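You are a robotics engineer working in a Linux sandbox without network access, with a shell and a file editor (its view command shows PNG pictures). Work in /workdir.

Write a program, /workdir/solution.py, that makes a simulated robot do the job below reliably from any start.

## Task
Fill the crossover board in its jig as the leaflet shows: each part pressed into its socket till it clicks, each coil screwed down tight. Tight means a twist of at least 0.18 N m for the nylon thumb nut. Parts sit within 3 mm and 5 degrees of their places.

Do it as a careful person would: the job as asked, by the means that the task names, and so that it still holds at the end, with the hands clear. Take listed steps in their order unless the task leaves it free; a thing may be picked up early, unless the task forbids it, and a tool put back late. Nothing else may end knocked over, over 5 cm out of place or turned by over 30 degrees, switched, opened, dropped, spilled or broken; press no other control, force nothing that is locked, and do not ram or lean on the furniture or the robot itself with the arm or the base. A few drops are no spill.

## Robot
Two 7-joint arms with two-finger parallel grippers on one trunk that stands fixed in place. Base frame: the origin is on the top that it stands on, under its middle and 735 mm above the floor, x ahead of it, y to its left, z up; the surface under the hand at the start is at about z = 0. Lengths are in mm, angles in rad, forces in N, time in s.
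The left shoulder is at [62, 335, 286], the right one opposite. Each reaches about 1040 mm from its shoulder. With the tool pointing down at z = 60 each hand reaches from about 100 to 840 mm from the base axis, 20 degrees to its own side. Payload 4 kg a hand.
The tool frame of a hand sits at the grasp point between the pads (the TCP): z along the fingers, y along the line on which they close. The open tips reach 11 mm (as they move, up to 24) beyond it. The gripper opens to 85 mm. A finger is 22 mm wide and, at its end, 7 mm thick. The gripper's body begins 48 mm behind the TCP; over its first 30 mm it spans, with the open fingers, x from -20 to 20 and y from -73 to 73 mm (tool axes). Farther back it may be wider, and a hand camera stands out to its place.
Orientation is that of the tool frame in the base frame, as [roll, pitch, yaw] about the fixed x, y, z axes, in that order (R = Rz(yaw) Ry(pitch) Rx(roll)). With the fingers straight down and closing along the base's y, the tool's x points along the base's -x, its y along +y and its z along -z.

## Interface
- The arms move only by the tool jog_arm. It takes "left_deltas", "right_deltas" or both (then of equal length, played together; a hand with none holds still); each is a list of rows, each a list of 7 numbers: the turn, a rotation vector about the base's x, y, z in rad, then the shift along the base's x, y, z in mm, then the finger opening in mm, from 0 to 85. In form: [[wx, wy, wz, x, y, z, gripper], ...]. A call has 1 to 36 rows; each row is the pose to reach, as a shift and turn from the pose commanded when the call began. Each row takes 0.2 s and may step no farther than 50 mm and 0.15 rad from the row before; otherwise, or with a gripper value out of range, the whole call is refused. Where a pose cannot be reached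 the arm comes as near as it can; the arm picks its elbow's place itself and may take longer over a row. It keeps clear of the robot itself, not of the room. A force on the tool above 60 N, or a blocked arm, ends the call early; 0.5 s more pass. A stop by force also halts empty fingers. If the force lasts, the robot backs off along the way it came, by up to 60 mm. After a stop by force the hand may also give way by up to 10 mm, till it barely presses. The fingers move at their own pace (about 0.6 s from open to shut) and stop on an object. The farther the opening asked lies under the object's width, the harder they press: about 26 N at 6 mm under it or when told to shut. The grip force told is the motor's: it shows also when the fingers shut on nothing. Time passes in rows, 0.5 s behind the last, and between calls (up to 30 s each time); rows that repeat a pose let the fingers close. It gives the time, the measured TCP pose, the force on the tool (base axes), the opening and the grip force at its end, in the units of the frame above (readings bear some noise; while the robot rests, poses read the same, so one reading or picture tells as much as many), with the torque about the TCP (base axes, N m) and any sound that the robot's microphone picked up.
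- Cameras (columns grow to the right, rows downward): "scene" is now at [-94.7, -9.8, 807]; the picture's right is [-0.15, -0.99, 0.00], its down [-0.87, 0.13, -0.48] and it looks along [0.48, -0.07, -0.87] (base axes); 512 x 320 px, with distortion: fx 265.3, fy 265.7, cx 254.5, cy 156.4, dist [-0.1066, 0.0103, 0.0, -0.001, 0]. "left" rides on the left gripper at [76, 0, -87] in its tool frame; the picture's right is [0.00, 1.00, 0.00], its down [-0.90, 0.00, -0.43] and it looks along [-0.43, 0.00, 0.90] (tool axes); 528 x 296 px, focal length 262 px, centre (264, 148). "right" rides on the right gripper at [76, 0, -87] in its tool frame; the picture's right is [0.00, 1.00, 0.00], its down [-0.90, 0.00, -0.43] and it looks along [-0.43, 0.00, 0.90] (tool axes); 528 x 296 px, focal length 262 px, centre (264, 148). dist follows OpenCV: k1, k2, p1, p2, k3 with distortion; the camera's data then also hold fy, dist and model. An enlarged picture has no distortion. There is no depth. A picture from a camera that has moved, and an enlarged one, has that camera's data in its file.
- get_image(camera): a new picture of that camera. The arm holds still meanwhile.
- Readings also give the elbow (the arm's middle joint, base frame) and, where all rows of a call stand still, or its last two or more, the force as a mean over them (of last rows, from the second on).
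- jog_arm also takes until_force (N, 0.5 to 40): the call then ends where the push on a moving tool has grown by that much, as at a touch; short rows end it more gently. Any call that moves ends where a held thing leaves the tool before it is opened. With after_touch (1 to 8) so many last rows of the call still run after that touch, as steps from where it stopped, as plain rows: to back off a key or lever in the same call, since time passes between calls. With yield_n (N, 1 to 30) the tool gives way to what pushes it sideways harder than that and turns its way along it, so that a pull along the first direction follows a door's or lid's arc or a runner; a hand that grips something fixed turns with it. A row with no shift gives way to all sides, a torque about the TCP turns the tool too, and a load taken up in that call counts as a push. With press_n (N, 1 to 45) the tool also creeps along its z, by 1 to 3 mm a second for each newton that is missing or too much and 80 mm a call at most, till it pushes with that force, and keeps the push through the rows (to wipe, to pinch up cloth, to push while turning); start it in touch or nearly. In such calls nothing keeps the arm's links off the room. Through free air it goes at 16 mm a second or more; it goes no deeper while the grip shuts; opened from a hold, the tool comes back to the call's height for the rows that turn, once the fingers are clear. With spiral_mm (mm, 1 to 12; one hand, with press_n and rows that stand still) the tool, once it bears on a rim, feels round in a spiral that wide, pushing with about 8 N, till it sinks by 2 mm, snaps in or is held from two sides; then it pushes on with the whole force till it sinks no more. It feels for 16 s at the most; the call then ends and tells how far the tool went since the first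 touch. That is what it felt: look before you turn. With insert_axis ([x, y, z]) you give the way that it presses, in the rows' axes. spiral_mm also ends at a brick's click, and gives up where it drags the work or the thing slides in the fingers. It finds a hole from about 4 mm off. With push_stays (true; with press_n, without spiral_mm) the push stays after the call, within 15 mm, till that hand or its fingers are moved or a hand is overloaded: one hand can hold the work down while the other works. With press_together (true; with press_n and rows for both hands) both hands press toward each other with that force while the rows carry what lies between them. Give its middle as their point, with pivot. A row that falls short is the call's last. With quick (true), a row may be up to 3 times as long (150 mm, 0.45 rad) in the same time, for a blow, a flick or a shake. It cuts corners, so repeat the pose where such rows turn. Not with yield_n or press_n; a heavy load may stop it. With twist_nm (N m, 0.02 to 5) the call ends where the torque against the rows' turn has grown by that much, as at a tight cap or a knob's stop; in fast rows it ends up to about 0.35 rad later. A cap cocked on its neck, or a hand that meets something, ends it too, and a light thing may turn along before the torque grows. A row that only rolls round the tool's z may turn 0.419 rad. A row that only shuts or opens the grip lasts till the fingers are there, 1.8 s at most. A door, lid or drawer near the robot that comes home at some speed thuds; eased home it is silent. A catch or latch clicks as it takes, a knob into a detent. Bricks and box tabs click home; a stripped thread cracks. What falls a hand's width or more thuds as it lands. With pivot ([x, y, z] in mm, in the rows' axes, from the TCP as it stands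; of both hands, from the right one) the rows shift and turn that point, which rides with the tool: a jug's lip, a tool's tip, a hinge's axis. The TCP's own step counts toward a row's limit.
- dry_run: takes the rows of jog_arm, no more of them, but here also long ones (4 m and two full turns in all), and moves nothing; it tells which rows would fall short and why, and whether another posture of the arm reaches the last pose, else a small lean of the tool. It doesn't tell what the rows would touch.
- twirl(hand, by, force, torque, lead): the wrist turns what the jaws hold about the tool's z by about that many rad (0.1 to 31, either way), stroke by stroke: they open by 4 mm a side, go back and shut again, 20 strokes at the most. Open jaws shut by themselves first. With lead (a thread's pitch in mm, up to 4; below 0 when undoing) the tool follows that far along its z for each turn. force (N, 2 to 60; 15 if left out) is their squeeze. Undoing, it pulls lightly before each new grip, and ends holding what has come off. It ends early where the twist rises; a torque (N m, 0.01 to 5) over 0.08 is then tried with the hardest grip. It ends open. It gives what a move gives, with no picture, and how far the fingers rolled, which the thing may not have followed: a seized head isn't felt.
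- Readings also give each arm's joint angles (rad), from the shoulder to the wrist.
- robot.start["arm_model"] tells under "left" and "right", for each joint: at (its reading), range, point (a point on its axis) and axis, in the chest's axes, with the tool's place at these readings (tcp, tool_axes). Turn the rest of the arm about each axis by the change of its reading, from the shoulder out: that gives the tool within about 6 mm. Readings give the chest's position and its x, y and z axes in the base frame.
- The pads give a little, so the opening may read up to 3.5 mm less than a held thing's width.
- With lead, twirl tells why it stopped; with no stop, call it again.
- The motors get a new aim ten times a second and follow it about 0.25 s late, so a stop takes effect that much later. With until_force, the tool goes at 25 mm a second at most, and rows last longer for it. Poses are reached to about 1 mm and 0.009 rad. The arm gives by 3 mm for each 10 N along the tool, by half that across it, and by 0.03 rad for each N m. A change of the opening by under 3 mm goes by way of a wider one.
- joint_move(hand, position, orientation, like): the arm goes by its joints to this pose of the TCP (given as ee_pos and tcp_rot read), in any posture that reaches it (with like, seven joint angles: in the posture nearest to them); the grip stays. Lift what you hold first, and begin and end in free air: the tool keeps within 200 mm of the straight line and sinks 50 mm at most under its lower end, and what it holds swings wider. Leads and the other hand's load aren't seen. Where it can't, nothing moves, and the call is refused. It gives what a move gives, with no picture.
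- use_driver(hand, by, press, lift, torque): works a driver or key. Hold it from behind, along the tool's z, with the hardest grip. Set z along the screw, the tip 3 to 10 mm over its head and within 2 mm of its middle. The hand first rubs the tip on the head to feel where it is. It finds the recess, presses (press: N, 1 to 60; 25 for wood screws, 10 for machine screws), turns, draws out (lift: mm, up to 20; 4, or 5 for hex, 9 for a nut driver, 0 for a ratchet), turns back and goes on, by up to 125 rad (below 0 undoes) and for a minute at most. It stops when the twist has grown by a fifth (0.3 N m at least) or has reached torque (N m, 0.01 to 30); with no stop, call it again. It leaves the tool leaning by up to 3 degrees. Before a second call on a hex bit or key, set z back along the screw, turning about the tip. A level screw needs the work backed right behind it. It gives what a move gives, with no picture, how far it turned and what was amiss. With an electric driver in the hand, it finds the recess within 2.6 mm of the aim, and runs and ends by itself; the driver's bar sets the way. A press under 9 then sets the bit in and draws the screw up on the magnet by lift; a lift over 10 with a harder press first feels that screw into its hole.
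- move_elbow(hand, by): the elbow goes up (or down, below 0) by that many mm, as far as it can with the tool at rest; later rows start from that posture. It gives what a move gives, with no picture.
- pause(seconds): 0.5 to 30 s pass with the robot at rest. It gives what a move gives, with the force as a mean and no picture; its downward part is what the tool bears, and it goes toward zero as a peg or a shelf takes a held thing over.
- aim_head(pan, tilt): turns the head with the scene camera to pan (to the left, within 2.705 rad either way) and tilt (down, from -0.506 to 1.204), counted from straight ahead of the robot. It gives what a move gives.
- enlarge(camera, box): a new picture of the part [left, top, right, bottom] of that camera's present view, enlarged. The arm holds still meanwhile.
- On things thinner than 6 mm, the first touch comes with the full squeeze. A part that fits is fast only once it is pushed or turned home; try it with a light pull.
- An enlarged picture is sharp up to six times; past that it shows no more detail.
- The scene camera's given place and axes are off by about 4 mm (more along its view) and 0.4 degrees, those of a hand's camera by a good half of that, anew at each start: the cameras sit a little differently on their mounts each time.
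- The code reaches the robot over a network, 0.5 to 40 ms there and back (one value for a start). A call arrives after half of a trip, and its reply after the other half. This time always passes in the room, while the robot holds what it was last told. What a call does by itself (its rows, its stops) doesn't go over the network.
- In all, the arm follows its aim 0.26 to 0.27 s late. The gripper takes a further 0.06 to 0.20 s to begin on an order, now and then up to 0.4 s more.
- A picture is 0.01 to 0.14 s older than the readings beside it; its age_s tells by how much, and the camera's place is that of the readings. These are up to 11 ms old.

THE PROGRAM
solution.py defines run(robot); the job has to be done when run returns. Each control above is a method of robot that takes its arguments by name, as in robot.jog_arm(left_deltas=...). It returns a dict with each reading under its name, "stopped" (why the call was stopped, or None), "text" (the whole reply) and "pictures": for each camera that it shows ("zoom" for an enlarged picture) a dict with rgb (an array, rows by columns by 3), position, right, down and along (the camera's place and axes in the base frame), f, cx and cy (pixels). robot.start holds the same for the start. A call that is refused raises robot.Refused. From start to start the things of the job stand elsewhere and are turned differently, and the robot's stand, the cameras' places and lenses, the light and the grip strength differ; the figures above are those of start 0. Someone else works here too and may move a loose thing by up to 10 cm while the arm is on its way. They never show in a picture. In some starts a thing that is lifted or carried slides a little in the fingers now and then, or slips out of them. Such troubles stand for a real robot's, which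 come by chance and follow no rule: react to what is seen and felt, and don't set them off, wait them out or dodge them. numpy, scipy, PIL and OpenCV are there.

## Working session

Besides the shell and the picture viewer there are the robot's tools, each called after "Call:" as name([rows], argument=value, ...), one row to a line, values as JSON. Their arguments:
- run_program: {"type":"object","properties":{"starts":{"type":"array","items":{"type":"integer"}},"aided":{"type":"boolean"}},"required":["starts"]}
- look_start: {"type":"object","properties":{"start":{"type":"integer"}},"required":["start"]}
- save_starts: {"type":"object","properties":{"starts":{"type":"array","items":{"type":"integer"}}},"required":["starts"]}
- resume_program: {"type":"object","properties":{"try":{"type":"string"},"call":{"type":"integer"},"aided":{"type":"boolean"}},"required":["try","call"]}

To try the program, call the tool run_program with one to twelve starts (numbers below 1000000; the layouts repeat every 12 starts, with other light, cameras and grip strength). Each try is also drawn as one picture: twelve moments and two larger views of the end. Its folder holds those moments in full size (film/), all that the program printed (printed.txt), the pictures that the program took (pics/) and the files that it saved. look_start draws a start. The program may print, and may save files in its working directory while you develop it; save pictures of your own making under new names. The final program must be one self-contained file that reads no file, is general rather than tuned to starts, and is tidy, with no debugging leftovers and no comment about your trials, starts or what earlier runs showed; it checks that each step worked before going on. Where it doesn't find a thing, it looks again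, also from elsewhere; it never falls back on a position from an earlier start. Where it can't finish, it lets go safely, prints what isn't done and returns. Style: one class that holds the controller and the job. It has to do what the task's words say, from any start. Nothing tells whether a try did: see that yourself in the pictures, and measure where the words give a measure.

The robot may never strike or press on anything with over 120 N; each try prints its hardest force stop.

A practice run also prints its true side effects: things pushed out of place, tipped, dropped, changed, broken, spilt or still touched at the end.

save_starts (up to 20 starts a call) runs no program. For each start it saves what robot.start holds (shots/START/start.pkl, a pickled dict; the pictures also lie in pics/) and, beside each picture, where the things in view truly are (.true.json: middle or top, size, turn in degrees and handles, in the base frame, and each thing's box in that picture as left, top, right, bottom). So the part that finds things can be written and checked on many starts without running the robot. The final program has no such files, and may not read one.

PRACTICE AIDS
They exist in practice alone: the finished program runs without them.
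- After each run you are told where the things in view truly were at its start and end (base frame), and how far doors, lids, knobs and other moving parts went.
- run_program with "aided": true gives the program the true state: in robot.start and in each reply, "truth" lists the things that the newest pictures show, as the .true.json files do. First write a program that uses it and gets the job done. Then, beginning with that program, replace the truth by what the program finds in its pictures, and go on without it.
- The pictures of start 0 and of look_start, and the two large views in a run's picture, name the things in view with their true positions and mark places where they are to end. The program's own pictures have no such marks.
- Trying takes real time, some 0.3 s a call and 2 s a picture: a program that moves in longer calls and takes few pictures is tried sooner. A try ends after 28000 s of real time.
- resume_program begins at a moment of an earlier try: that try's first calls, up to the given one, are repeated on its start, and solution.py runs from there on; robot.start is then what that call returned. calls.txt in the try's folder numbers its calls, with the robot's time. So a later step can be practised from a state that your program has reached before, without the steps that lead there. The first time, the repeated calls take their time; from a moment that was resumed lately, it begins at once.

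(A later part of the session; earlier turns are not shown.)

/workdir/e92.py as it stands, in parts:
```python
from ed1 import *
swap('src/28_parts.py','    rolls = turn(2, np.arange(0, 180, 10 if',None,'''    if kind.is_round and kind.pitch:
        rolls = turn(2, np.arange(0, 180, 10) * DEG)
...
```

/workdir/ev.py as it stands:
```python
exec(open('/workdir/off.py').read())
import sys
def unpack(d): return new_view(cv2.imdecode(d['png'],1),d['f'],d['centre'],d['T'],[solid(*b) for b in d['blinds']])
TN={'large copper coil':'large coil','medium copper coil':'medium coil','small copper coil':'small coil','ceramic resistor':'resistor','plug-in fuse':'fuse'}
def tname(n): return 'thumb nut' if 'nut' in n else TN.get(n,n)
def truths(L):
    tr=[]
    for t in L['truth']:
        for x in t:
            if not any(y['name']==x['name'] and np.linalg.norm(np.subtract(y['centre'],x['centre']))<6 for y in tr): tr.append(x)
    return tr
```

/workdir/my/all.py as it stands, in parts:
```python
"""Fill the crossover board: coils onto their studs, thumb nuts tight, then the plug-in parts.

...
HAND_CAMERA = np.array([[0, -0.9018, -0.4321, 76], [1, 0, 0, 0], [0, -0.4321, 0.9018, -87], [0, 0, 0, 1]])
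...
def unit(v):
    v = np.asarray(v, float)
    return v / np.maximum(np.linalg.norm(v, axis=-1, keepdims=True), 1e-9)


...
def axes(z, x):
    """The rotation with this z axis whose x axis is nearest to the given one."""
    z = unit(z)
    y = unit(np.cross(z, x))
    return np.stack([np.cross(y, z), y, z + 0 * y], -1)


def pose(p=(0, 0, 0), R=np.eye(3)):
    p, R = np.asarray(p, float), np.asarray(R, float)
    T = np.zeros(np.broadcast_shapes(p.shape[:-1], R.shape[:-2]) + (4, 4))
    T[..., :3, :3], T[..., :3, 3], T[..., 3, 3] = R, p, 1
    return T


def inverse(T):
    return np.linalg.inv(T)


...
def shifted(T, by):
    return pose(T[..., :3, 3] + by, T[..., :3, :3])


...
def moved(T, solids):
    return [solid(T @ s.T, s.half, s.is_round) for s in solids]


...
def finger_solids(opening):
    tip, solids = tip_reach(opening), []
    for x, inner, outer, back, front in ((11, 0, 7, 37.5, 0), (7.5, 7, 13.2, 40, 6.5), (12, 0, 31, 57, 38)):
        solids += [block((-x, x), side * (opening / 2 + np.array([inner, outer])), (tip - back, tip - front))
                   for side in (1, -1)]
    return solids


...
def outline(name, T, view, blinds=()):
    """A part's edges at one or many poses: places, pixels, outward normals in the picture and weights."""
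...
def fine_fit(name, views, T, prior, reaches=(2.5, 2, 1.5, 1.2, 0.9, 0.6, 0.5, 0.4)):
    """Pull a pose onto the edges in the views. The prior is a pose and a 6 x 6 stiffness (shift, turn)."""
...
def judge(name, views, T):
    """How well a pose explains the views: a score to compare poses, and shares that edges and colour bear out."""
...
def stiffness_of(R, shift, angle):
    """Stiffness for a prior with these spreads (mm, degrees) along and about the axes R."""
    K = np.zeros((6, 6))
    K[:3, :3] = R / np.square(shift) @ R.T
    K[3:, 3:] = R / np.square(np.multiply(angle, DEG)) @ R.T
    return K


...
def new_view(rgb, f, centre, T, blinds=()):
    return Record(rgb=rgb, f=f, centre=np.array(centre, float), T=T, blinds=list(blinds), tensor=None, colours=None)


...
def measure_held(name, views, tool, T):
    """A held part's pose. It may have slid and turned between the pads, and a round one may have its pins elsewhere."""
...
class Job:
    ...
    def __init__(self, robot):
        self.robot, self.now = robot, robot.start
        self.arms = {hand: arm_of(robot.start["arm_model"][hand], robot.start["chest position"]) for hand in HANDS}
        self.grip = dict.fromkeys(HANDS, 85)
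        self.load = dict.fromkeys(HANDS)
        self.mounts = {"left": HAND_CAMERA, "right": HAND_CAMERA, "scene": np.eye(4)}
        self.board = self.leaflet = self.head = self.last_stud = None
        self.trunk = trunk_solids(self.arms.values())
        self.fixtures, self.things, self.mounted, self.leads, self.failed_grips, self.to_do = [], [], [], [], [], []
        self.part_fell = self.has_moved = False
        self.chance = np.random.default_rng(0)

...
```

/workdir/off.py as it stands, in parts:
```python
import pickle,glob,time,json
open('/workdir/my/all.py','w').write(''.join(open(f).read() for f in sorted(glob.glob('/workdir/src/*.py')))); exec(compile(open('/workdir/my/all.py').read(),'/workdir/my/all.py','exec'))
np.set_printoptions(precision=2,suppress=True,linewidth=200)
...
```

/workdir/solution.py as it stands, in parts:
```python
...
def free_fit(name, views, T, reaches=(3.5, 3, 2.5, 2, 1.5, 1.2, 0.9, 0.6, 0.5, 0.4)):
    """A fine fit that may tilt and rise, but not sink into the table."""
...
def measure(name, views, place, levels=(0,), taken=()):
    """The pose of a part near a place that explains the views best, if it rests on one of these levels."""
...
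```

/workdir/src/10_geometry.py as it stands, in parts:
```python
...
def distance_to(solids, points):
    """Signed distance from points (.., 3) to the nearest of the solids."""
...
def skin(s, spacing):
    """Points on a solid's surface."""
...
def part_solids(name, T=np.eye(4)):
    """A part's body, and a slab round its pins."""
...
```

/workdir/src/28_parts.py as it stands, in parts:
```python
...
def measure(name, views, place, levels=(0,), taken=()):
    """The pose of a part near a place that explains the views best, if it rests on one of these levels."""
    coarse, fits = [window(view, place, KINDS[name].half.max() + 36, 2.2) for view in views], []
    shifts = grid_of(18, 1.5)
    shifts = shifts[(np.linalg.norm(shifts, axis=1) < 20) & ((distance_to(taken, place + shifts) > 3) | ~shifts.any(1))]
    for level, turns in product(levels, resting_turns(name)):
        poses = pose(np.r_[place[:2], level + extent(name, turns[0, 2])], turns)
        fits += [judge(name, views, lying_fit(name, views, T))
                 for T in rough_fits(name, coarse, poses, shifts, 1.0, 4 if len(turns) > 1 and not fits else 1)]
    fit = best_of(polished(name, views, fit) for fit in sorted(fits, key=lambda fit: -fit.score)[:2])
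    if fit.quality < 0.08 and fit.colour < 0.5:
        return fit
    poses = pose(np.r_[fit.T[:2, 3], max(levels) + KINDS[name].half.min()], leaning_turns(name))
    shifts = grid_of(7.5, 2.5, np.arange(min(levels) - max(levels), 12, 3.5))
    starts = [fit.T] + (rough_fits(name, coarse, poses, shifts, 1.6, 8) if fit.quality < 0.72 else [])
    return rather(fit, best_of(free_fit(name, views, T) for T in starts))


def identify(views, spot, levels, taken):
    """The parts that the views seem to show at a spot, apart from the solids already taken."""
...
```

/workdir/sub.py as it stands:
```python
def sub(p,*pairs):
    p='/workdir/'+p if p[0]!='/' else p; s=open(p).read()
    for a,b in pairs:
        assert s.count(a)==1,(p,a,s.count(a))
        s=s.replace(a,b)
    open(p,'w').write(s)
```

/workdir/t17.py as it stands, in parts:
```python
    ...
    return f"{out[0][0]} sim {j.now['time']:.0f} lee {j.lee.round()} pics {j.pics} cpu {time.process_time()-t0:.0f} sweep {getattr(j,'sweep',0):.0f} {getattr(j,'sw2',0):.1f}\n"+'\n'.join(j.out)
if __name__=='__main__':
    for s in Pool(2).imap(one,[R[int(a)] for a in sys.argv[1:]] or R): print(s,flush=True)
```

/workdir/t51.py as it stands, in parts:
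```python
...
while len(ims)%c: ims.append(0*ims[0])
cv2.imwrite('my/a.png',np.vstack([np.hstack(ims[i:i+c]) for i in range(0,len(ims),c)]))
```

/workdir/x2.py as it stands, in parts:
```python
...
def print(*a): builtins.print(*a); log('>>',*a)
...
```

View /workdir/runs/030_start84/film.png

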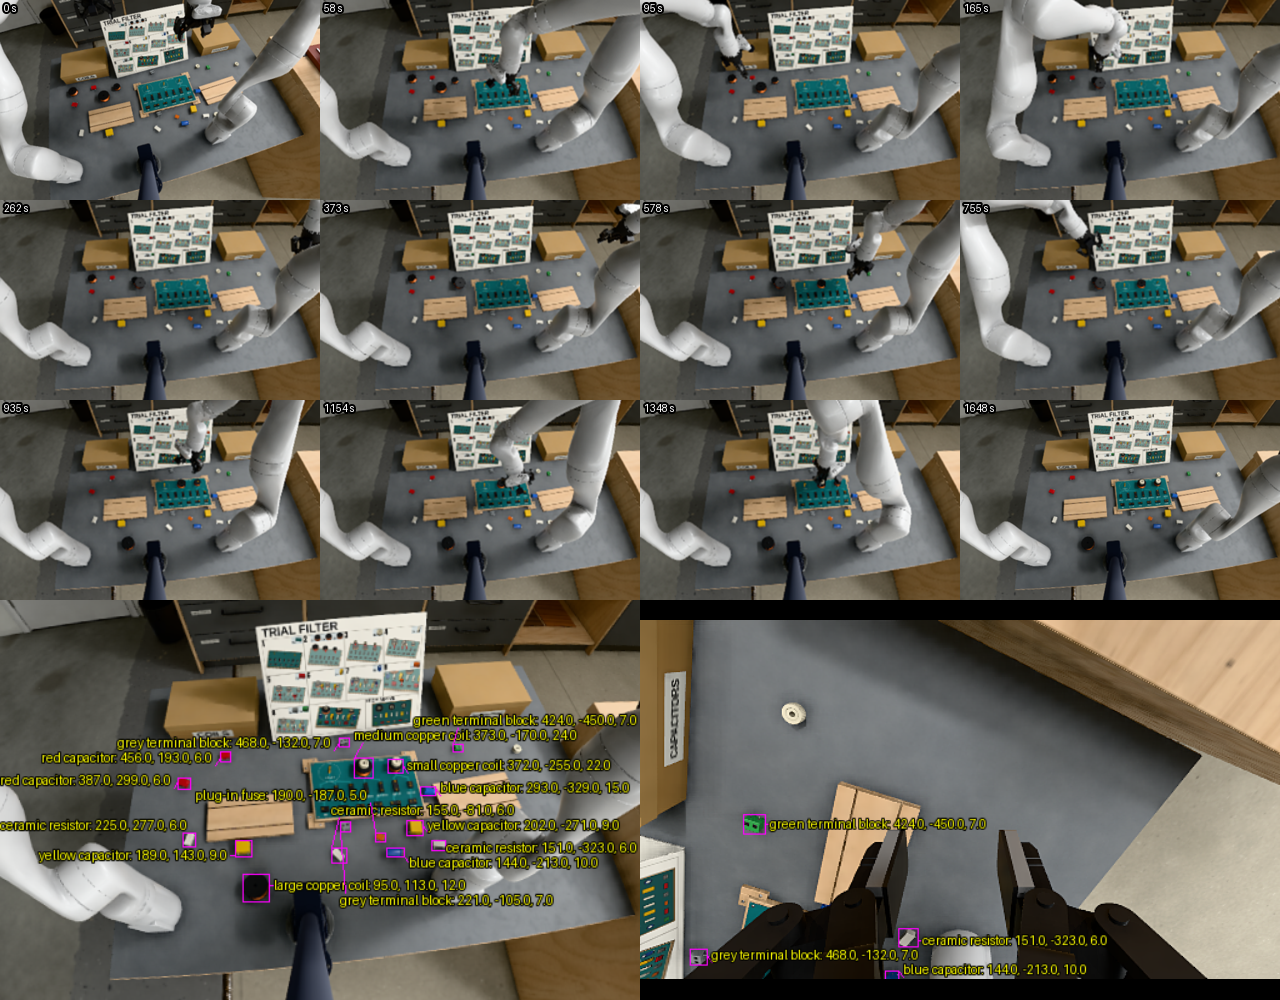

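```bash
cd /workdir; cat t20.py | head -40; cat runs/027_start84/pics/421_zoom.json; cat > t60.py <<'E'
import pickle,json,sys,glob,cv2,numpy as np
exec(''.join(open(f).read() for f in sorted(glob.glob('src/*.py'))))
np.set_printoptions(precision=2,suppress=True,linewidth=200)
S=pickle.load(open('runs/030_start84/state0888.pkl','rb'))
def load(f,hand='right',opening=24):
    j=json.load(open(f.replace('.png','.json'))); rgb=cv2.imread(f)[:,:,::-1].copy()
    cam=pose(j['position'],axes(j['along'],j['right'])); tool=cam@inverse(HAND_CAMERA)
    return new_view(rgb,j['f'],(j['cx'],j['cy']),tool@S['mounts'][hand],moved(tool,finger_solids(opening))),tool
def draw(v,fits):
    im=cv2.resize(v.rgb[:,:,::-1],None,fx=2,fy=2,interpolation=cv2.INTER_CUBIC)
    for (n,T),c in zip(fits,((0,0,255),(0,255,0),(255,0,0))):
        o=outline(n,T,v,v.blinds)
        for p,w in zip(o.pixels,o.weight):
            if w>0: cv2.circle(im,tuple(np.rint(p*2+.5).astype(int)),2,c,-1)
    return im
if __name__=='__main__':
    ims=[]
    for f in ('runs/027_start84/pics/421_zoom.png','runs/028_start84/pics/429_zoom.png'):
        v,tool=load(f); print(tool[:3,3],v.rgb.shape)
        P=tool@pose((0,0,18.25),axes(-Z,X))
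        fit=measure_held('thumb nut',[v],tool,P); L=inverse(tool)@fit.T
        print(f,fit.quality,fit.score,L[:3,3],L[:3,2],fit.T[:3,3], 'prior',judge('thumb nut',[v],P).score)
        for d in np.arange(-6,6.1,1):
            s=unit(P[:3,3]-v.T[:3,3]); Q=shifted(fit.T,d*s); K=stiffness_of(axes(s,tool[:3,1]),(4,4,.01),(1,1,1))
            g=judge('thumb nut',[v],fine_fit('thumb nut',[v],Q,(Q,K),(.9,.6,.4,.3))); print('   ',d,round(g.score,1),(inverse(tool)@g.T)[:3,3])
        ims.append(cv2.resize(draw(v,[('thumb nut',fit.T),('thumb nut',P)]),(1200,675)))
    cv2.imwrite('my/a.png',np.vstack(ims))
E
python t60.py
```

```text
exec(open('/workdir/ev.py').read())
st=pickle.load(open('shots/0/start.pkl','rb'))
class Rb: start=st
def load(f):
    j=Job(Rb); vars(j).update(pickle.load(open(f,'rb'))); return j
{"position": [442.6, -237.1, 192.8], "right": [0.2642, -0.9644, -0.0085], "down": [-0.8694, -0.242, 0.4307], "along": [-0.4174, -0.1064, -0.9025], "f": 772.0, "cx": 283.2, "cy": 21.2, "age_s": 0.037}[ 369.24 -256.43  105.68] (296, 528, 3)
runs/027_start84/pics/421_zoom.png 0.42987922041392984 24.093333133414916 [-0.39  0.08 17.26] [-0.02  0.   -1.  ] [ 368.87 -256.46   88.42] prior 4.500562843034914
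    -6.0 21.3 [ 3.26  0.39 12.5 ]
    -5.0 22.2 [ 2.67  0.35 13.3 ]
    -4.0 23.4 [ 2.05  0.28 14.09]
    -3.0 23.8 [ 1.45  0.26 14.89]
    -2.0 24.1 [ 0.84  0.22 15.68]
    -1.0 24.4 [ 0.22  0.19 16.47]
    0.0 24.7 [-0.4   0.15 17.26]
    1.0 24.7 [-1.03  0.12 18.03]
    2.0 23.8 [-1.69  0.12 18.79]
    3.0 22.7 [-2.33  0.1  19.56]
    4.0 20.2 [-2.97  0.08 20.33]
    5.0 18.4 [-3.61 -0.02 21.11]
    6.0 15.4 [-4.23 -0.11 21.89]
[ 373.35 -256.32   61.92] (296, 528, 3)
runs/028_start84/pics/429_zoom.png 0.42290681870692814 24.144131206016976 [-0.12  0.08 16.95] [-0.03  0.   -1.  ] [ 373.04 -256.45   44.97] prior 7.748911457158119
    -6.0 22.5 [ 3.47  0.36 12.15]
    -5.0 23.7 [ 2.92  0.34 12.99]
    -4.0 23.9 [ 2.32  0.32 13.79]
    -3.0 24.1 [ 1.7   0.27 14.57]
    -2.0 24.1 [ 1.08  0.25 15.36]
    -1.0 24.2 [ 0.47  0.21 16.15]
    0.0 24.4 [-0.14  0.16 16.95]
    1.0 23.8 [-0.76  0.11 17.73]
    2.0 23.7 [-1.41  0.06 18.49]
    3.0 23.2 [-2.07  0.03 19.25]
    4.0 21.3 [-2.72 -0.02 20.01]
    5.0 18.5 [-3.35 -0.07 20.8 ]
    6.0 15.9 [-3.92 -0.12 21.61]
```

View /workdir/my/a.png

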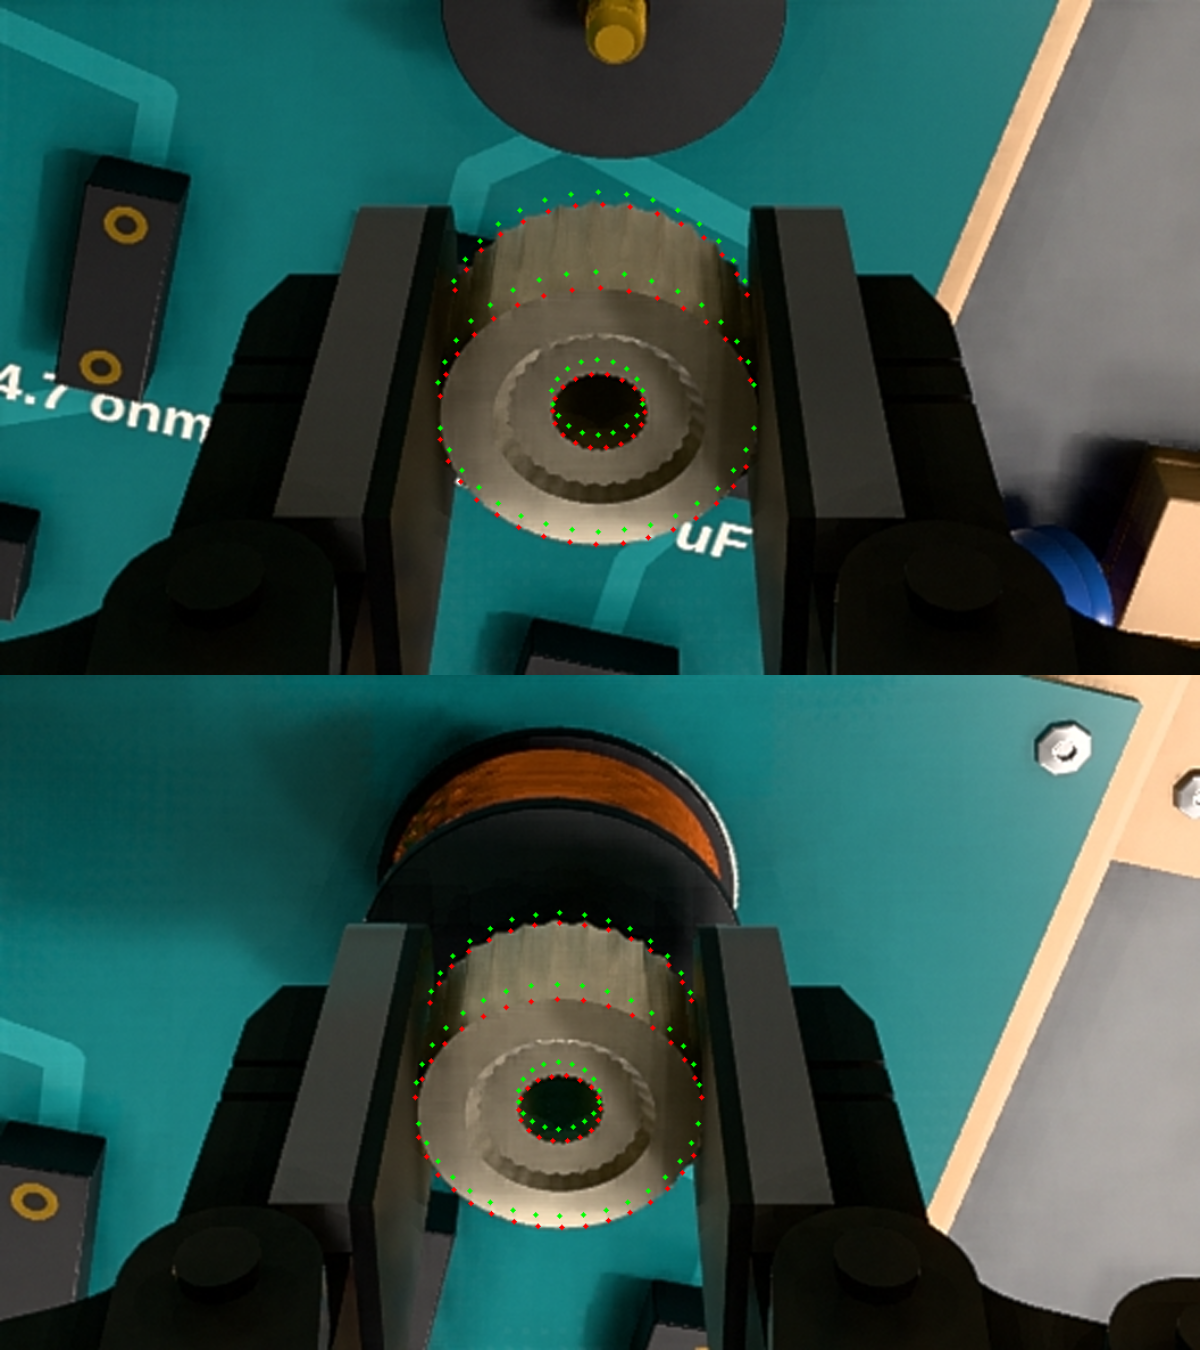

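```bash
cd /workdir; sed -n 335,378p runs/027_start84/calls.txt | tr '\n' ';'; cat > probe.py <<'E'
import numpy as np
def run(robot):
    s=robot.start
    print([l for l in s['text'].split('\n') if not l.startswith(('left','chest','head'))])
    r=robot.enlarge(camera='right',box=[184,110,344,200])
E
cp probe.py solution.py
```

```text
335 670.5 s jog_arm;336 671.5 s jog_arm;337 717.5 s twirl;338 718.4 s jog_arm;339 719.3 s jog_arm;340 720.3 s jog_arm;341 721.2 s jog_arm;342 722.1 s jog_arm;343 788.9 s twirl;344 790.1 s jog_arm;345 791.0 s jog_arm;346 791.9 s jog_arm;347 792.9 s jog_arm;348 804.8 s twirl;349 806.0 s jog_arm;350 807.1 s jog_arm;351 808.2 s pause;352 808.2 s enlarge;353 808.3 s dry_run;354 816.0 s jog_arm;355 816.1 s dry_run;356 818.5 s jog_arm;357 819.6 s pause;358 819.6 s enlarge;359 819.6 s dry_run;360 821.1 s jog_arm;361 822.1 s pause;362 822.1 s enlarge;363 828.0 s dry_run;364 829.7 s jog_arm;365 830.7 s pause;366 830.7 s enlarge;367 832.1 s jog_arm;368 833.7 s jog_arm;369 835.0 s jog_arm;370 836.1 s jog_arm;371 837.6 s jog_arm;372 840.1 s jog_arm;373 840.1 s dry_run;374 842.7 s jog_arm;375 843.7 s pause;376 843.8 s enlarge;377 845.0 s jog_arm;378 845.9 s jog_arm;
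```

Call:
resume_program(try="027_start84", call=376)

```text
start 84: the program ran to its end; ended at 844 s after 1 calls; force stops 0; side effects: xo nut0 is still touched; picture: runs/031_start84/film.png
truly, at the start (base frame, mm): large copper coil middle [388.0, 143.0, 12.0], turned 136.0 degrees; medium copper coil middle [460.0, 303.0, 10.0], turned 170.0 degrees; small copper coil middle [428.0, 71.0, 9.0], turned 0.0 degrees; blue capacitor middle [144.0, -213.0, 10.0], turned -98.0 degrees; ceramic resistor middle [225.0, 277.0, 6.0], turned 73.0 degrees; yellow capacitor middle [202.0, -271.0, 9.0], turned 84.0 degrees; ceramic resistor middle [155.0, -81.0, 6.0], turned -53.0 degrees; ceramic resistor middle [151.0, -323.0, 6.0], turned 168.0 degrees; yellow capacitor middle [189.0, 143.0, 9.0], turned 177.0 degrees; blue capacitor middle [291.0, -328.0, 15.0], turned -87.0 degrees; green terminal block middle [424.0, -450.0, 7.0], turned 1.0 degrees; red capacitor middle [387.0, 299.0, 6.0], turned -113.0 degrees; plug-in fuse middle [190.0, -187.0, 5.0], turned 54.0 degrees; grey terminal block middle [468.0, -132.0, 7.0], turned -78.0 degrees; red capacitor middle [456.0, 193.0, 6.0], turned 89.0 degrees; grey terminal block middle [221.0, -105.0, 7.0], turned 95.0 degrees
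truly, at the end (base frame, mm): large copper coil middle [372.0, -83.0, 26.0], turned 101.0 degrees; medium copper coil middle [373.0, -169.0, 24.0], turned 114.0 degrees; small copper coil middle [372.0, -255.0, 22.0], turned -25.0 degrees; blue capacitor middle [144.0, -213.0, 10.0], turned -98.0 degrees; ceramic resistor middle [225.0, 277.0, 6.0], turned 73.0 degrees; yellow capacitor middle [202.0, -271.0, 9.0], turned 84.0 degrees; ceramic resistor middle [155.0, -81.0, 6.0], turned -53.0 degrees; ceramic resistor middle [151.0, -323.0, 6.0], turned 168.0 degrees; yellow capacitor middle [189.0, 143.0, 9.0], turned 177.0 degrees; blue capacitor middle [292.0, -328.0, 15.0], turned -87.0 degrees; green terminal block middle [424.0, -450.0, 7.0], turned 1.0 degrees; red capacitor middle [387.0, 299.0, 6.0], turned -113.0 degrees; plug-in fuse middle [190.0, -187.0, 5.0], turned 54.0 degrees; grey terminal block middle [468.0, -132.0, 7.0], turned -78.0 degrees; red capacitor middle [456.0, 193.0, 6.0], turned 89.0 degrees; grey terminal block middle [221.0, -105.0, 7.0], turned 95.0 degrees
['2.95 times; it has an f, cx and cy of its own']
```

```bash
cd /workdir; cat > probe.py <<'E'
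import numpy as np
def show(r): print([l[:200] for l in r['text'].split('\n') if not l.startswith(('left','chest','head','right_j','right_e','right j'))], r['right_ee_pos'])
def run(robot):
    still=[[0,0,0,0,0,0,15]]*3
    show(robot.jog_arm(right_deltas=still,press_n=10,spiral_mm=3,insert_axis=[0,0,-1]))
    robot.enlarge(camera='right',box=[184,110,344,200])
    show(robot.jog_arm(right_deltas=still,press_n=10,spiral_mm=3,insert_axis=[0,0,-1]))
    robot.enlarge(camera='right',box=[184,110,344,200])
    show(robot.jog_arm(right_deltas=[[0,0,0,0,0,0,32]]*3))
    robot.enlarge(camera='right',box=[184,110,344,200])
E
cp probe.py solution.py
cat > t61.py <<'E'
exec(open('t60.py').read().split("if __name__")[0])
def unpack(p): return new_view(cv2.imdecode(p['png'],1),p['f'],p['centre'],p['T'],[Record(T=T,half=h,is_round=r) for T,h,r in p['blinds']])
if __name__=='__main__':
    ims=[]; TR=pose((396.1,44.8,21),axes(np.array([.29,.2,.93]),X))
    for t in ('0203.7','0271.8','0393.1','0400.4','0670.0'):
        d=pickle.load(open(f'runs/030_start84/d{t}_exam.pkl','rb')); V=[unpack(p) for p in d['views']]; sp=Record(**d['spot'])
        small=part_solids('small coil',pose((427.7,70.1,8.5)))[0]
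        f=measure('large coil',V,sp.place,d['levels'],[small]); g=free_fit('large coil',V,TR)
        print(t,sp.place,len(V),'got',f.T[:3,3],f.T[:3,2],round(f.quality,2),round(f.score),round(f.colour,2),'true',g.T[:3,3],g.T[:3,2],round(g.quality,2),round(g.score),round(g.colour,2),
          distance_to([small],skin(part_solids('large coil',g.T)[0],6)).min())
        ims.append(np.hstack([cv2.resize(draw(v,[('large coil',f.T),('large coil',g.T)]),(480,270)) for v in (V+V)[:4]]))
    cv2.imwrite('my/a.png',np.vstack(ims))
E
grep -n "def solid\b" -A4 src/10_geometry.py; grep -n "def solid(" -A4 src/10_geometry.py; python t61.py
```

```text
66:def solid(T, half, is_round=False):
67-    """A box, or a cylinder about its z axis."""
68-    return Record(T=T, half=np.asarray(half, float), is_round=is_round)
69-
70-
66:def solid(T, half, is_round=False):
67-    """A box, or a cylinder about its z axis."""
68-    return Record(T=T, half=np.asarray(half, float), is_round=is_round)
69-
70-
0203.7 [384.97  38.15  20.  ] 2 got [397.31  45.24  12.  ] [0. 0. 1.] 0.0 1 0.47 true [398.41  45.73  21.93] [0.16 0.08 0.98] 0.05 5 0.56 -5.837058801221396
0271.8 [390.82  83.8   20.  ] 2 got [408.93  84.1   27.9 ] [ 0.12 -0.99 -0.  ] 0.02 1 0.66 true [397.98  43.71  21.27] [0.22 0.24 0.95] -0.02 -2 0.51 -4.499142255277754
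0393.1 [394.17  50.96  20.  ] 2 got [398.17  43.79  12.  ] [ 0. -0.  1.] 0.04 5 0.46 true [399.15  45.07  21.77] [0.07 0.19 0.98] 0.11 13 0.55 -6.122106095723783
0400.4 [391.81  84.79  20.  ] 2 got [401.96  65.67  29.81] [ 0.64 -0.77  0.05] 0.05 4 0.74 true [397.89  43.2   21.73] [0.18 0.32 0.93] 0.0 0 0.57 -3.8372275501819235
0670.0 [393.21  38.04  20.  ] 2 got [395.64  44.92  12.  ] [-0. -0.  1.] -0.0 0 0.49 true [397.43  45.62  21.26] [0.16 0.05 0.99] 0.09 10 0.59 -5.604018631758812
```

Call:
resume_program(try="027_start84", call=381)

```text
start 84: the program ran to its end; ended at 869 s after 6 calls; force stops 0; side effects: none; picture: runs/032_start84/film.png
truly, at the start (base frame, mm): large copper coil middle [388.0, 143.0, 12.0], turned 136.0 degrees; medium copper coil middle [460.0, 303.0, 10.0], turned 170.0 degrees; small copper coil middle [428.0, 71.0, 9.0], turned 0.0 degrees; blue capacitor middle [144.0, -213.0, 10.0], turned -98.0 degrees; ceramic resistor middle [225.0, 277.0, 6.0], turned 73.0 degrees; yellow capacitor middle [202.0, -271.0, 9.0], turned 84.0 degrees; ceramic resistor middle [155.0, -81.0, 6.0], turned -53.0 degrees; ceramic resistor middle [151.0, -323.0, 6.0], turned 168.0 degrees; yellow capacitor middle [189.0, 143.0, 9.0], turned 177.0 degrees; blue capacitor middle [291.0, -328.0, 15.0], turned -87.0 degrees; green terminal block middle [424.0, -450.0, 7.0], turned 1.0 degrees; red capacitor middle [387.0, 299.0, 6.0], turned -113.0 degrees; plug-in fuse middle [190.0, -187.0, 5.0], turned 54.0 degrees; grey terminal block middle [468.0, -132.0, 7.0], turned -78.0 degrees; red capacitor middle [456.0, 193.0, 6.0], turned 89.0 degrees; grey terminal block middle [221.0, -105.0, 7.0], turned 95.0 degrees
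truly, at the end (base frame, mm): large copper coil middle [372.0, -83.0, 26.0], turned 101.0 degrees; medium copper coil middle [373.0, -170.0, 24.0], turned 114.0 degrees; small copper coil middle [373.0, -256.0, 22.0], turned -25.0 degrees; blue capacitor middle [144.0, -213.0, 10.0], turned -98.0 degrees; ceramic resistor middle [225.0, 277.0, 6.0], turned 73.0 degrees; yellow capacitor middle [202.0, -271.0, 9.0], turned 84.0 degrees; ceramic resistor middle [155.0, -81.0, 6.0], turned -53.0 degrees; ceramic resistor middle [151.0, -323.0, 6.0], turned 168.0 degrees; yellow capacitor middle [189.0, 143.0, 9.0], turned 177.0 degrees; blue capacitor middle [293.0, -328.0, 15.0], turned -90.0 degrees; green terminal block middle [424.0, -450.0, 7.0], turned 1.0 degrees; red capacitor middle [387.0, 299.0, 6.0], turned -113.0 degrees; plug-in fuse middle [190.0, -187.0, 5.0], turned 54.0 degrees; grey terminal block middle [468.0, -132.0, 7.0], turned -78.0 degrees; red capacitor middle [456.0, 193.0, 6.0], turned 89.0 degrees; grey terminal block middle [221.0, -105.0, 7.0], turned 95.0 degrees
['time: 860.4', 'right_tcp_rot: [3.128, 0.016, 0.227]', 'right_contact_force: [-0.7, 0.3, 0.3]', 'right_mean force: [-0.35, -0.07, 7.95]', 'right_ft_torque: [0.06, 0.03, 0.03]', 'right_opening: 23.2', 'right_gripper_force: 21.2', 'the right tool went since the first touch: [-1.6, 1.2, -2.4]', 'stopped in row 3 (right hand): it sank and bears again, or is held from two sides; the commanded pose is now the measured one'] [372.8, -254.2, 59.7]
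['time: 868.0', 'right_tcp_rot: [3.133, 0.014, 0.225]', 'right_contact_force: [-1.0, 0.2, 0.8]', 'right_mean force: [-1.22, 0.17, 7.82]', 'right_ft_torque: [-0.01, -0.01, -0.03]', 'right_opening: 23.2', 'right_gripper_force: 21.0', 'the right tool went since the first touch: [0.0, -1.3, -0.3]', 'stopped in row 3 (right hand): it sank and bears again, or is held from two sides; the commanded pose is now the measured one'] [372.9, -255.4, 59.4]
['time: 869.3', 'right_tcp_rot: [3.133, 0.014, 0.225]', 'right_contact_force: [0.3, 0.8, -0.4]', 'right_mean force: [-0.2, -0.04, 0.06]', 'right_ft_torque: [0.06, 0.0, 0.0]', 'right_opening: 32.4', 'right_gripper_force: 0.1'] [372.9, -255.4, 59.3]
```

View /workdir/my/a.png

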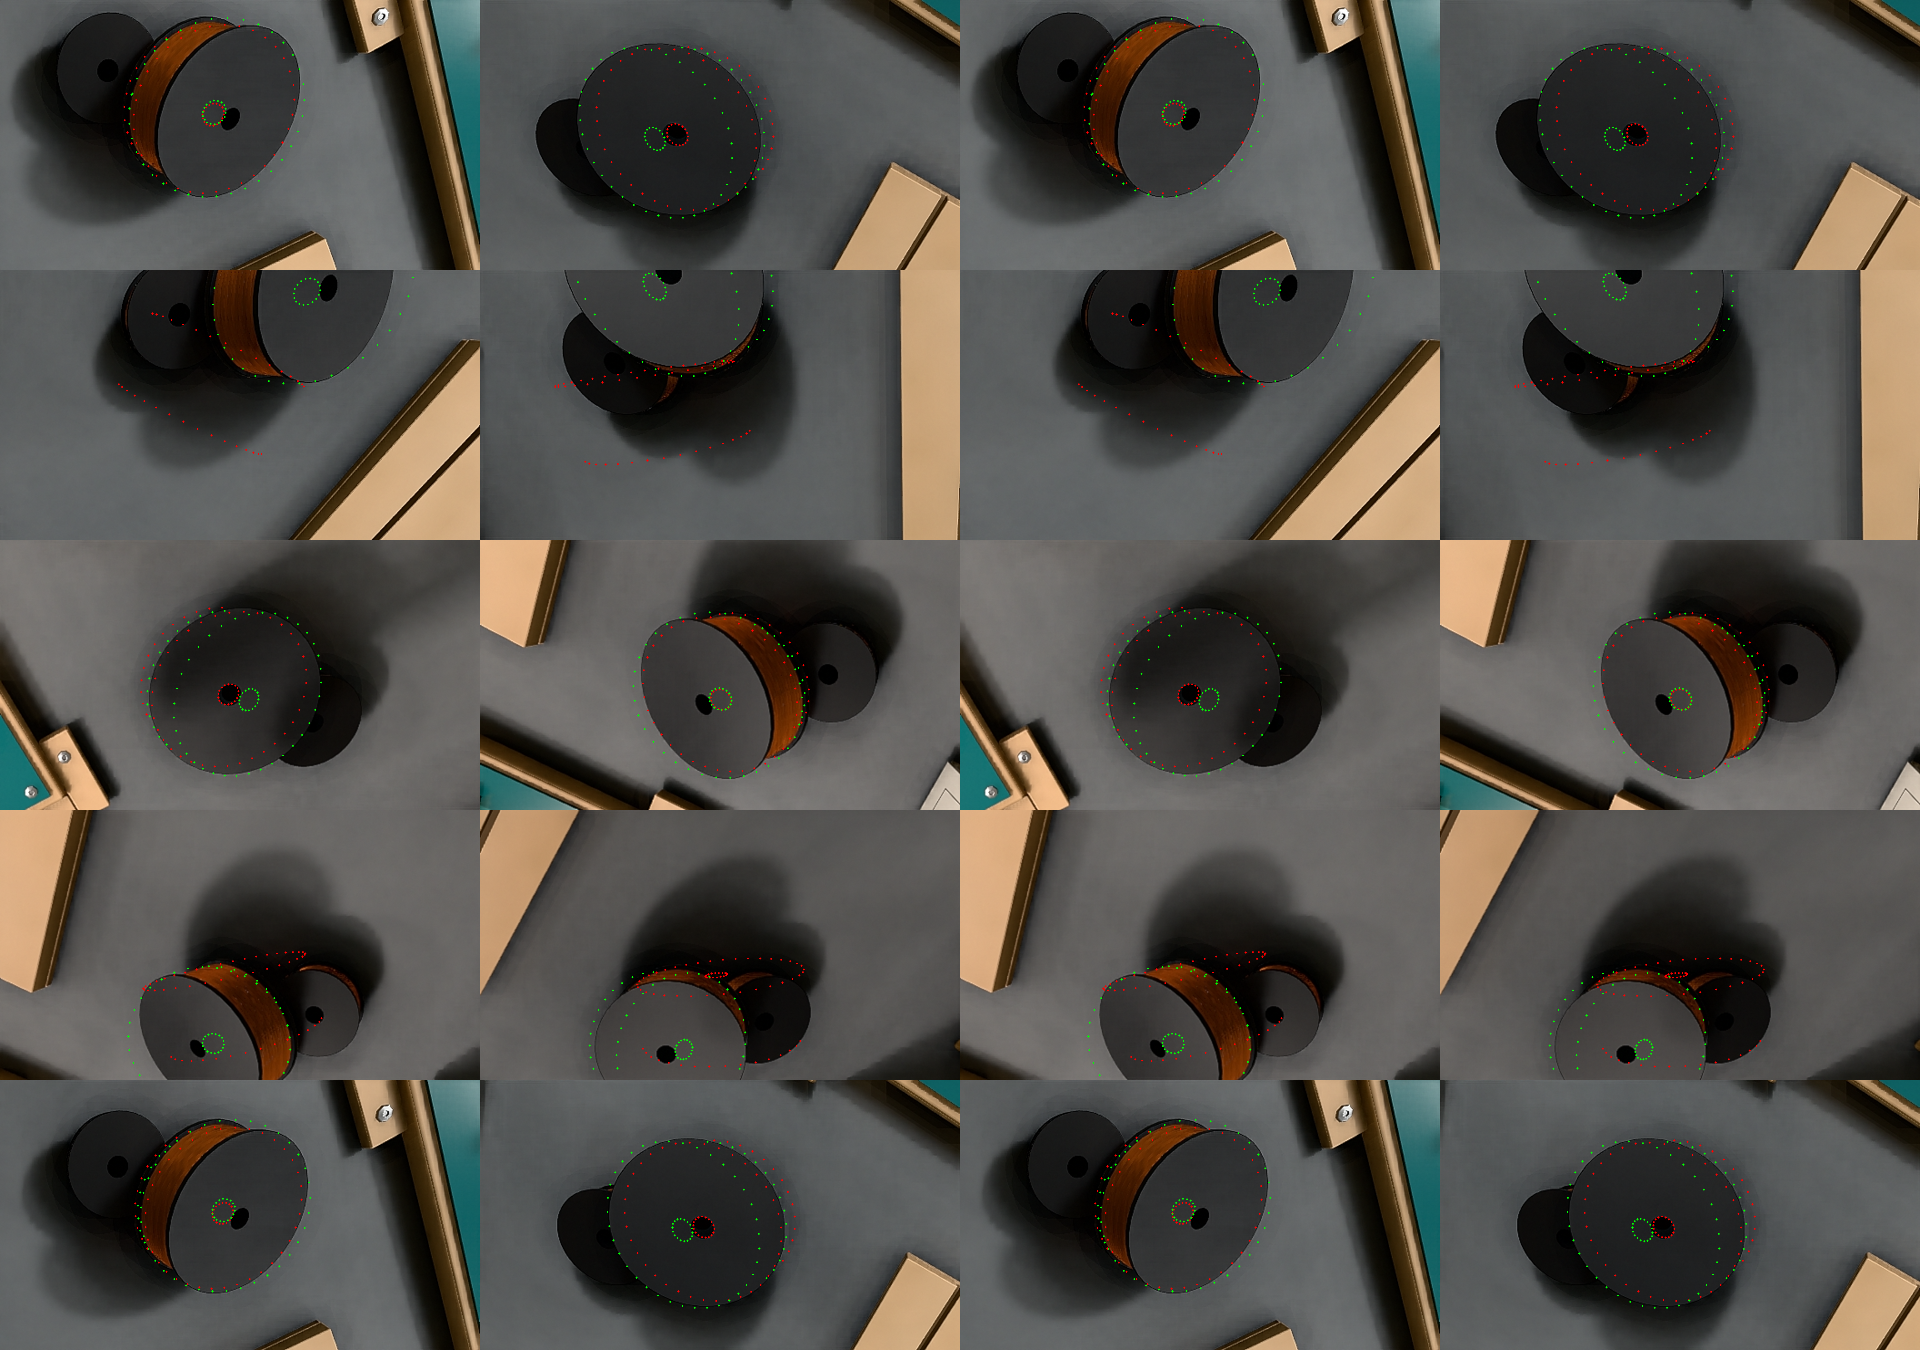

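```bash
cd /workdir; cp final_v1.py solution.py; cat > t62.py <<'E'
import re,glob,numpy as np
s=np.array([-.586,0,.81]); R={}
for f in sorted(glob.glob('runs/0[12]*/log.txt')+glob.glob('runs/03*/log.txt')):
    L=open(f).read().split('\n')
    for i,l in enumerate(L):
        m=re.match(r'\s+held (thumb nut|\w+ coil) q(\S+) .* 1 vs prior \(tool\) \[([^\]]*)\]',l)
        if m:
            d=np.array(m[3].split(),float); H=[]
            for k in L[i+1:i+7]:
                h=re.match(r'\s+height d\[([^\]]*)\]',k)
                if h: H.append(np.array(h[1].split(),float))
                if 'spiral' in k: H.append(None)
            R.setdefault(m[1].split()[-1],[]).append((f[5:16],round(float(d@s),1),round(float(np.linalg.norm(d-s*(d@s))),1),round(float(d[2]),1),[None if h is None else round(float(abs(h[2])),1) for h in H]))
for k,v in R.items():
    a=np.array([x[1:4] for x in v]); print(k,len(v),'along',np.percentile(a[:,0],[0,5,25,50,75,95,100]),'across',np.percentile(a[:,1],[25,50,75,90,95,100]))
    print('  ',[x for x in v if x[2]>1.2 or None in x[4]])
v=[x for x in R['nut'] if x[4]]
h=np.array([x[4][-1] for x in v if x[4][-1]]); print(np.percentile(h,[0,5,25,50,75,95,100]))
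h=np.array([x[4][-1]+x[1]*.81 for x in v if x[4][-1]]); print(np.sort(h).round(1))
E
python t62.py; ls runs/*/d*_exam.pkl | wc -l; nproc
```

```text
coil 147 along [-3.1 -0.7 -0.3 -0.1  0.2  0.5  7.7] across [0.1  0.2  0.35 0.5  0.7  4.3 ]
   [('015_start28', 1.1, 0.7, 0.5, [26.0, None, 0.9]), ('015_start29', -0.2, 0.2, -0.3, [22.1, None, 0.0]), ('015_start32', -0.2, 0.4, 0.1, [29.7, None, 0.3]), ('022_start48', 0.1, 0.2, 0.2, [3.1, None, 3.1]), ('025_start54', -0.2, 0.0, -0.1, [30.1, None, 0.1]), ('025_start55', -0.0, 0.1, -0.1, [25.5, None, 0.2]), ('025_start59', 0.4, 0.3, 0.1, [25.8, None, 0.3]), ('025_start61', 0.1, 0.2, -0.1, [30.4, None, 0.2]), ('026_start65', 6.8, 4.3, 8.0, [])]
nut 153 along [-2.6  -0.94 -0.2   0.1   0.5   1.74 10.5 ] across [0.2 0.3 0.6 0.8 1.1 2.9]
   [('014_start0/', 10.5, 1.4, 7.7, [0.0, 0.0, 0.0]), ('014_start0/', 10.2, 1.3, 7.5, [0.2, 0.2, 0.2]), ('015_start28', 7.6, 2.9, 4.4, [0.6, 0.6]), ('022_start45', -1.7, 1.4, -2.2, [5.3, 5.3]), ('022_start45', -0.1, 0.6, -0.5, [16.0, None, 15.4]), ('022_start45', 0.1, 1.1, -0.6, [15.9, None, 15.8]), ('022_start47', -0.3, 0.1, -0.3, [15.3, None, 15.7]), ('022_start47', 0.3, 0.5, -0.0, [15.6, None, 15.9]), ('022_start49', -2.0, 1.3, -2.4, [6.1, 6.1])]
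[ 0.2   4.36  5.3   5.6   5.9   7.4  15.9 ]
[ 3.9  4.3  4.3  4.3  4.4  4.5  4.5  4.6  4.7  4.7  4.7  4.7  4.8  4.9
  4.9  5.   5.1  5.1  5.1  5.1  5.2  5.2  5.2  5.2  5.2  5.2  5.2  5.2
  5.3  5.3  5.3  5.3  5.3  5.4  5.4  5.4  5.4  5.4  5.5  5.5  5.5  5.5
  5.5  5.5  5.5  5.5  5.5  5.5  5.5  5.5  5.5  5.5  5.5  5.5  5.5  5.5
  5.5  5.5  5.6  5.6  5.6  5.6  5.6  5.6  5.6  5.6  5.6  5.6  5.6  5.6
  5.6  5.6  5.7  5.7  5.7  5.7  5.7  5.7  5.7  5.7  5.7  5.7  5.7  5.8
  5.8  5.8  5.8  5.8  5.8  5.8  5.8  5.8  5.8  5.8  5.8  5.8  5.8  5.9
  5.9  5.9  5.9  5.9  5.9  5.9  5.9  5.9  5.9  6.   6.   6.   6.   6.
  6.   6.   6.1  6.1  6.1  6.1  6.1  6.1  6.1  6.1  6.1  6.2  6.3  6.3
  6.6  6.8  6.8  7.2  7.3  7.4  7.4  7.4  7.5  7.6  7.7  7.7  7.9  8.
  8.   8.1  8.3  8.3  8.5 15.3 15.5 15.9 16.1]
813
2
```

```bash
cd /workdir; cp -r src src_ctx10; python - <<'E'
from ed1 import *
sub('src/28_parts.py',("fit.quality < 0.08 and fit.colour < 0.5:","fit.quality < 0.08 and fit.colour < 0.3:"))
E
cat > t63.py <<'E'
exec(open('t61.py').read().split("if __name__=='__main__':\n    ims=[]; TR")[0])
import time
k=int(sys.argv[1]); F=[]
for f in sorted(glob.glob('runs/03*/d*_exam.pkl')+glob.glob('runs/026*/d*_exam.pkl')):
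    d=pickle.load(open(f,'rb'))
    if not d['fits']: F.append((d['spot']['colour']!='coil',f))
F=[f for _,f in sorted(F)]; print(len(F))
t0=time.time()
for f in F[k::2]:
    if time.time()-t0>420: break
    d=pickle.load(open(f,'rb')); V=[unpack(p) for p in d['views']]; sp=Record(**d['spot']); t=time.time()
    R=identify(V,sp,d['levels'],[])
    print(f[5:],sp.colour,sp.place.round(),round(time.time()-t,1),[(r.name,r.T[:3,3].round(),round(r.quality,2),round(r.score),round(r.colour,2)) for r in R],flush=True)
E
export OMP_NUM_THREADS=1; (python t63.py 0 > /tmp/a0.txt & python t63.py 1 > /tmp/a1.txt; wait); cat /tmp/a0.txt /tmp/a1.txt | wc -l; head -1 /tmp/a0.txt; cat /tmp/a0.txt /tmp/a1.txt | grep -v '\[\]$' | cut -c1-220
```

```text
187
226
226
030_start84/d0203.7_exam.pkl coil [385.  38.  20.] 3.5 [('large coil', array([399.,  45.,  22.]), np.float64(0.5), 58, np.float32(0.58))]
030_start84/d0670.0_exam.pkl coil [393.  38.  20.] 3.3 [('large coil', array([397.,  45.,  21.]), np.float64(0.5), 58, np.float32(0.61))]
026_start65/d1277.8_exam.pkl grey [495. 250.  10.] 5.0 [('resistor', array([474., 230.,   6.]), np.float64(0.65), 69, np.float32(0.71))]
026_start65/d2568.9_exam.pkl grey [ 294. -175.   10.] 6.4 [('thumb nut', array([ 308., -169.,   33.]), np.float64(0.44), 32, np.float32(0.73))]
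026_start66/d0408.2_exam.pkl grey [ 411. -541.   10.] 5.2 [('thumb nut', array([ 404., -561.,    7.]), np.float64(0.66), 86, np.float32(0.68))]
026_start66/d2055.7_exam.pkl grey [ 314. -583.   10.] 4.0 [('grey terminal block', array([ 289., -595.,    8.]), np.float64(0.41), 50, np.float32(0.46))]
026_start67/d2480.8_exam.pkl grey [ 223. -252.   10.] 3.9 [('grey terminal block', array([ 215., -282.,    7.]), np.float64(0.57), 62, np.float32(0.65))]
026_start68/d2103.7_exam.pkl grey [210. -63.  10.] 4.3 [('grey terminal block', array([194., -87.,   7.]), np.float64(0.52), 52, np.float32(0.58))]
026_start69/d0941.9_exam.pkl grey [ 294. -619.   10.] 4.8 [('grey terminal block', array([ 309., -601.,    8.]), np.float64(0.45), 49, np.float32(0.49))]
026_start69/d1100.5_exam.pkl grey [ 145. -415.   10.] 5.3 [('resistor', array([ 117., -403.,    6.]), np.float64(0.65), 70, np.float32(0.66))]
026_start69/d2793.9_exam.pkl grey [346. -16.  10.] 6.1 [('grey terminal block', array([329., -36.,   7.]), np.float64(0.58), 69, np.float32(0.72))]
026_start70/d0357.9_exam.pkl grey [ 470. -103.   10.] 6.0 [('thumb nut', array([ 471., -127.,    7.]), np.float64(0.65), 84, np.float32(0.61))]
026_start70/d2148.1_exam.pkl grey [ 291. -278.   10.] 6.8 [('grey terminal block', array([ 312., -279.,    7.]), np.float64(0.47), 59, np.float32(0.62))]
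026_start72/d0690.1_exam.pkl grey [ 160. -355.   10.] 5.7 [('thumb nut', array([ 146., -374.,    7.]), np.float64(0.62), 79, np.float32(0.62))]
226
030_start84/d0393.1_exam.pkl coil [394.  51.  20.] 3.5 [('large coil', array([399.,  45.,  22.]), np.float64(0.49), 57, np.float32(0.54))]
026_start65/d3008.3_exam.pkl grey [ 225. -241.   10.] 5.0 [('grey terminal block', array([ 205., -256.,    7.]), np.float64(0.5), 57, np.float32(0.67))]
026_start66/d0416.5_exam.pkl grey [ 390. -544.   10.] 4.8 [('thumb nut', array([ 404., -561.,    7.]), np.float64(0.65), 81, np.float32(0.64))]
026_start66/d0598.1_exam.pkl grey [ 465. -278.   10.] 4.9 [('thumb nut', array([ 447., -296.,   16.]), np.float64(0.3), 38, np.float32(0.47))]
026_start68/d2112.3_exam.pkl grey [224. -95.  10.] 5.4 [('grey terminal block', array([195., -87.,   7.]), np.float64(0.54), 64, np.float32(0.7))]
026_start69/d0932.8_exam.pkl grey [ 144. -416.   10.] 5.2 [('resistor', array([ 117., -404.,    6.]), np.float64(0.63), 60, np.float32(0.61))]
026_start69/d1088.2_exam.pkl grey [ 287. -616.   10.] 3.6 [('grey terminal block', array([ 308., -601.,    8.]), np.float64(0.5), 62, np.float32(0.62))]
026_start69/d1223.4_exam.pkl grey [ 174. -320.   10.] 5.6 [('thumb nut', array([ 155., -300.,    8.]), np.float64(0.59), 77, np.float32(0.57))]
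026_start70/d1241.4_exam.pkl grey [199. 233.  10.] 6.0 [('resistor', array([180., 255.,   8.]), np.float64(0.67), 54, np.float32(0.72))]
026_start71/d0337.7_exam.pkl grey [ 458. -231.   10.] 5.4 [('thumb nut', array([ 459., -257.,    8.]), np.float64(0.61), 79, np.float32(0.56))]
026_start73/d0916.2_exam.pkl grey [ 454. -113.   10.] 5.7 [('thumb nut', array([ 463., -138.,    7.]), np.float64(0.67), 84, np.float32(0.72))]
026_start73/d1569.8_exam.pkl grey [ 193. -112.   10.] 6.2 [('resistor', array([ 193., -139.,    6.]), np.float64(0.64), 68, np.float32(0.64))]
026_start74/d0348.7_exam.pkl grey [ 446. -375.   10.] 5.1 [('thumb nut', array([ 444., -400.,    8.]), np.float64(0.68), 86, np.float32(0.78))]
026_start74/d1040.3_exam.pkl grey [436.  17.  10.] 5.6 [('resistor', array([445.,  -8.,   7.]), np.float64(0.6), 65, np.float32(0.56))]
```

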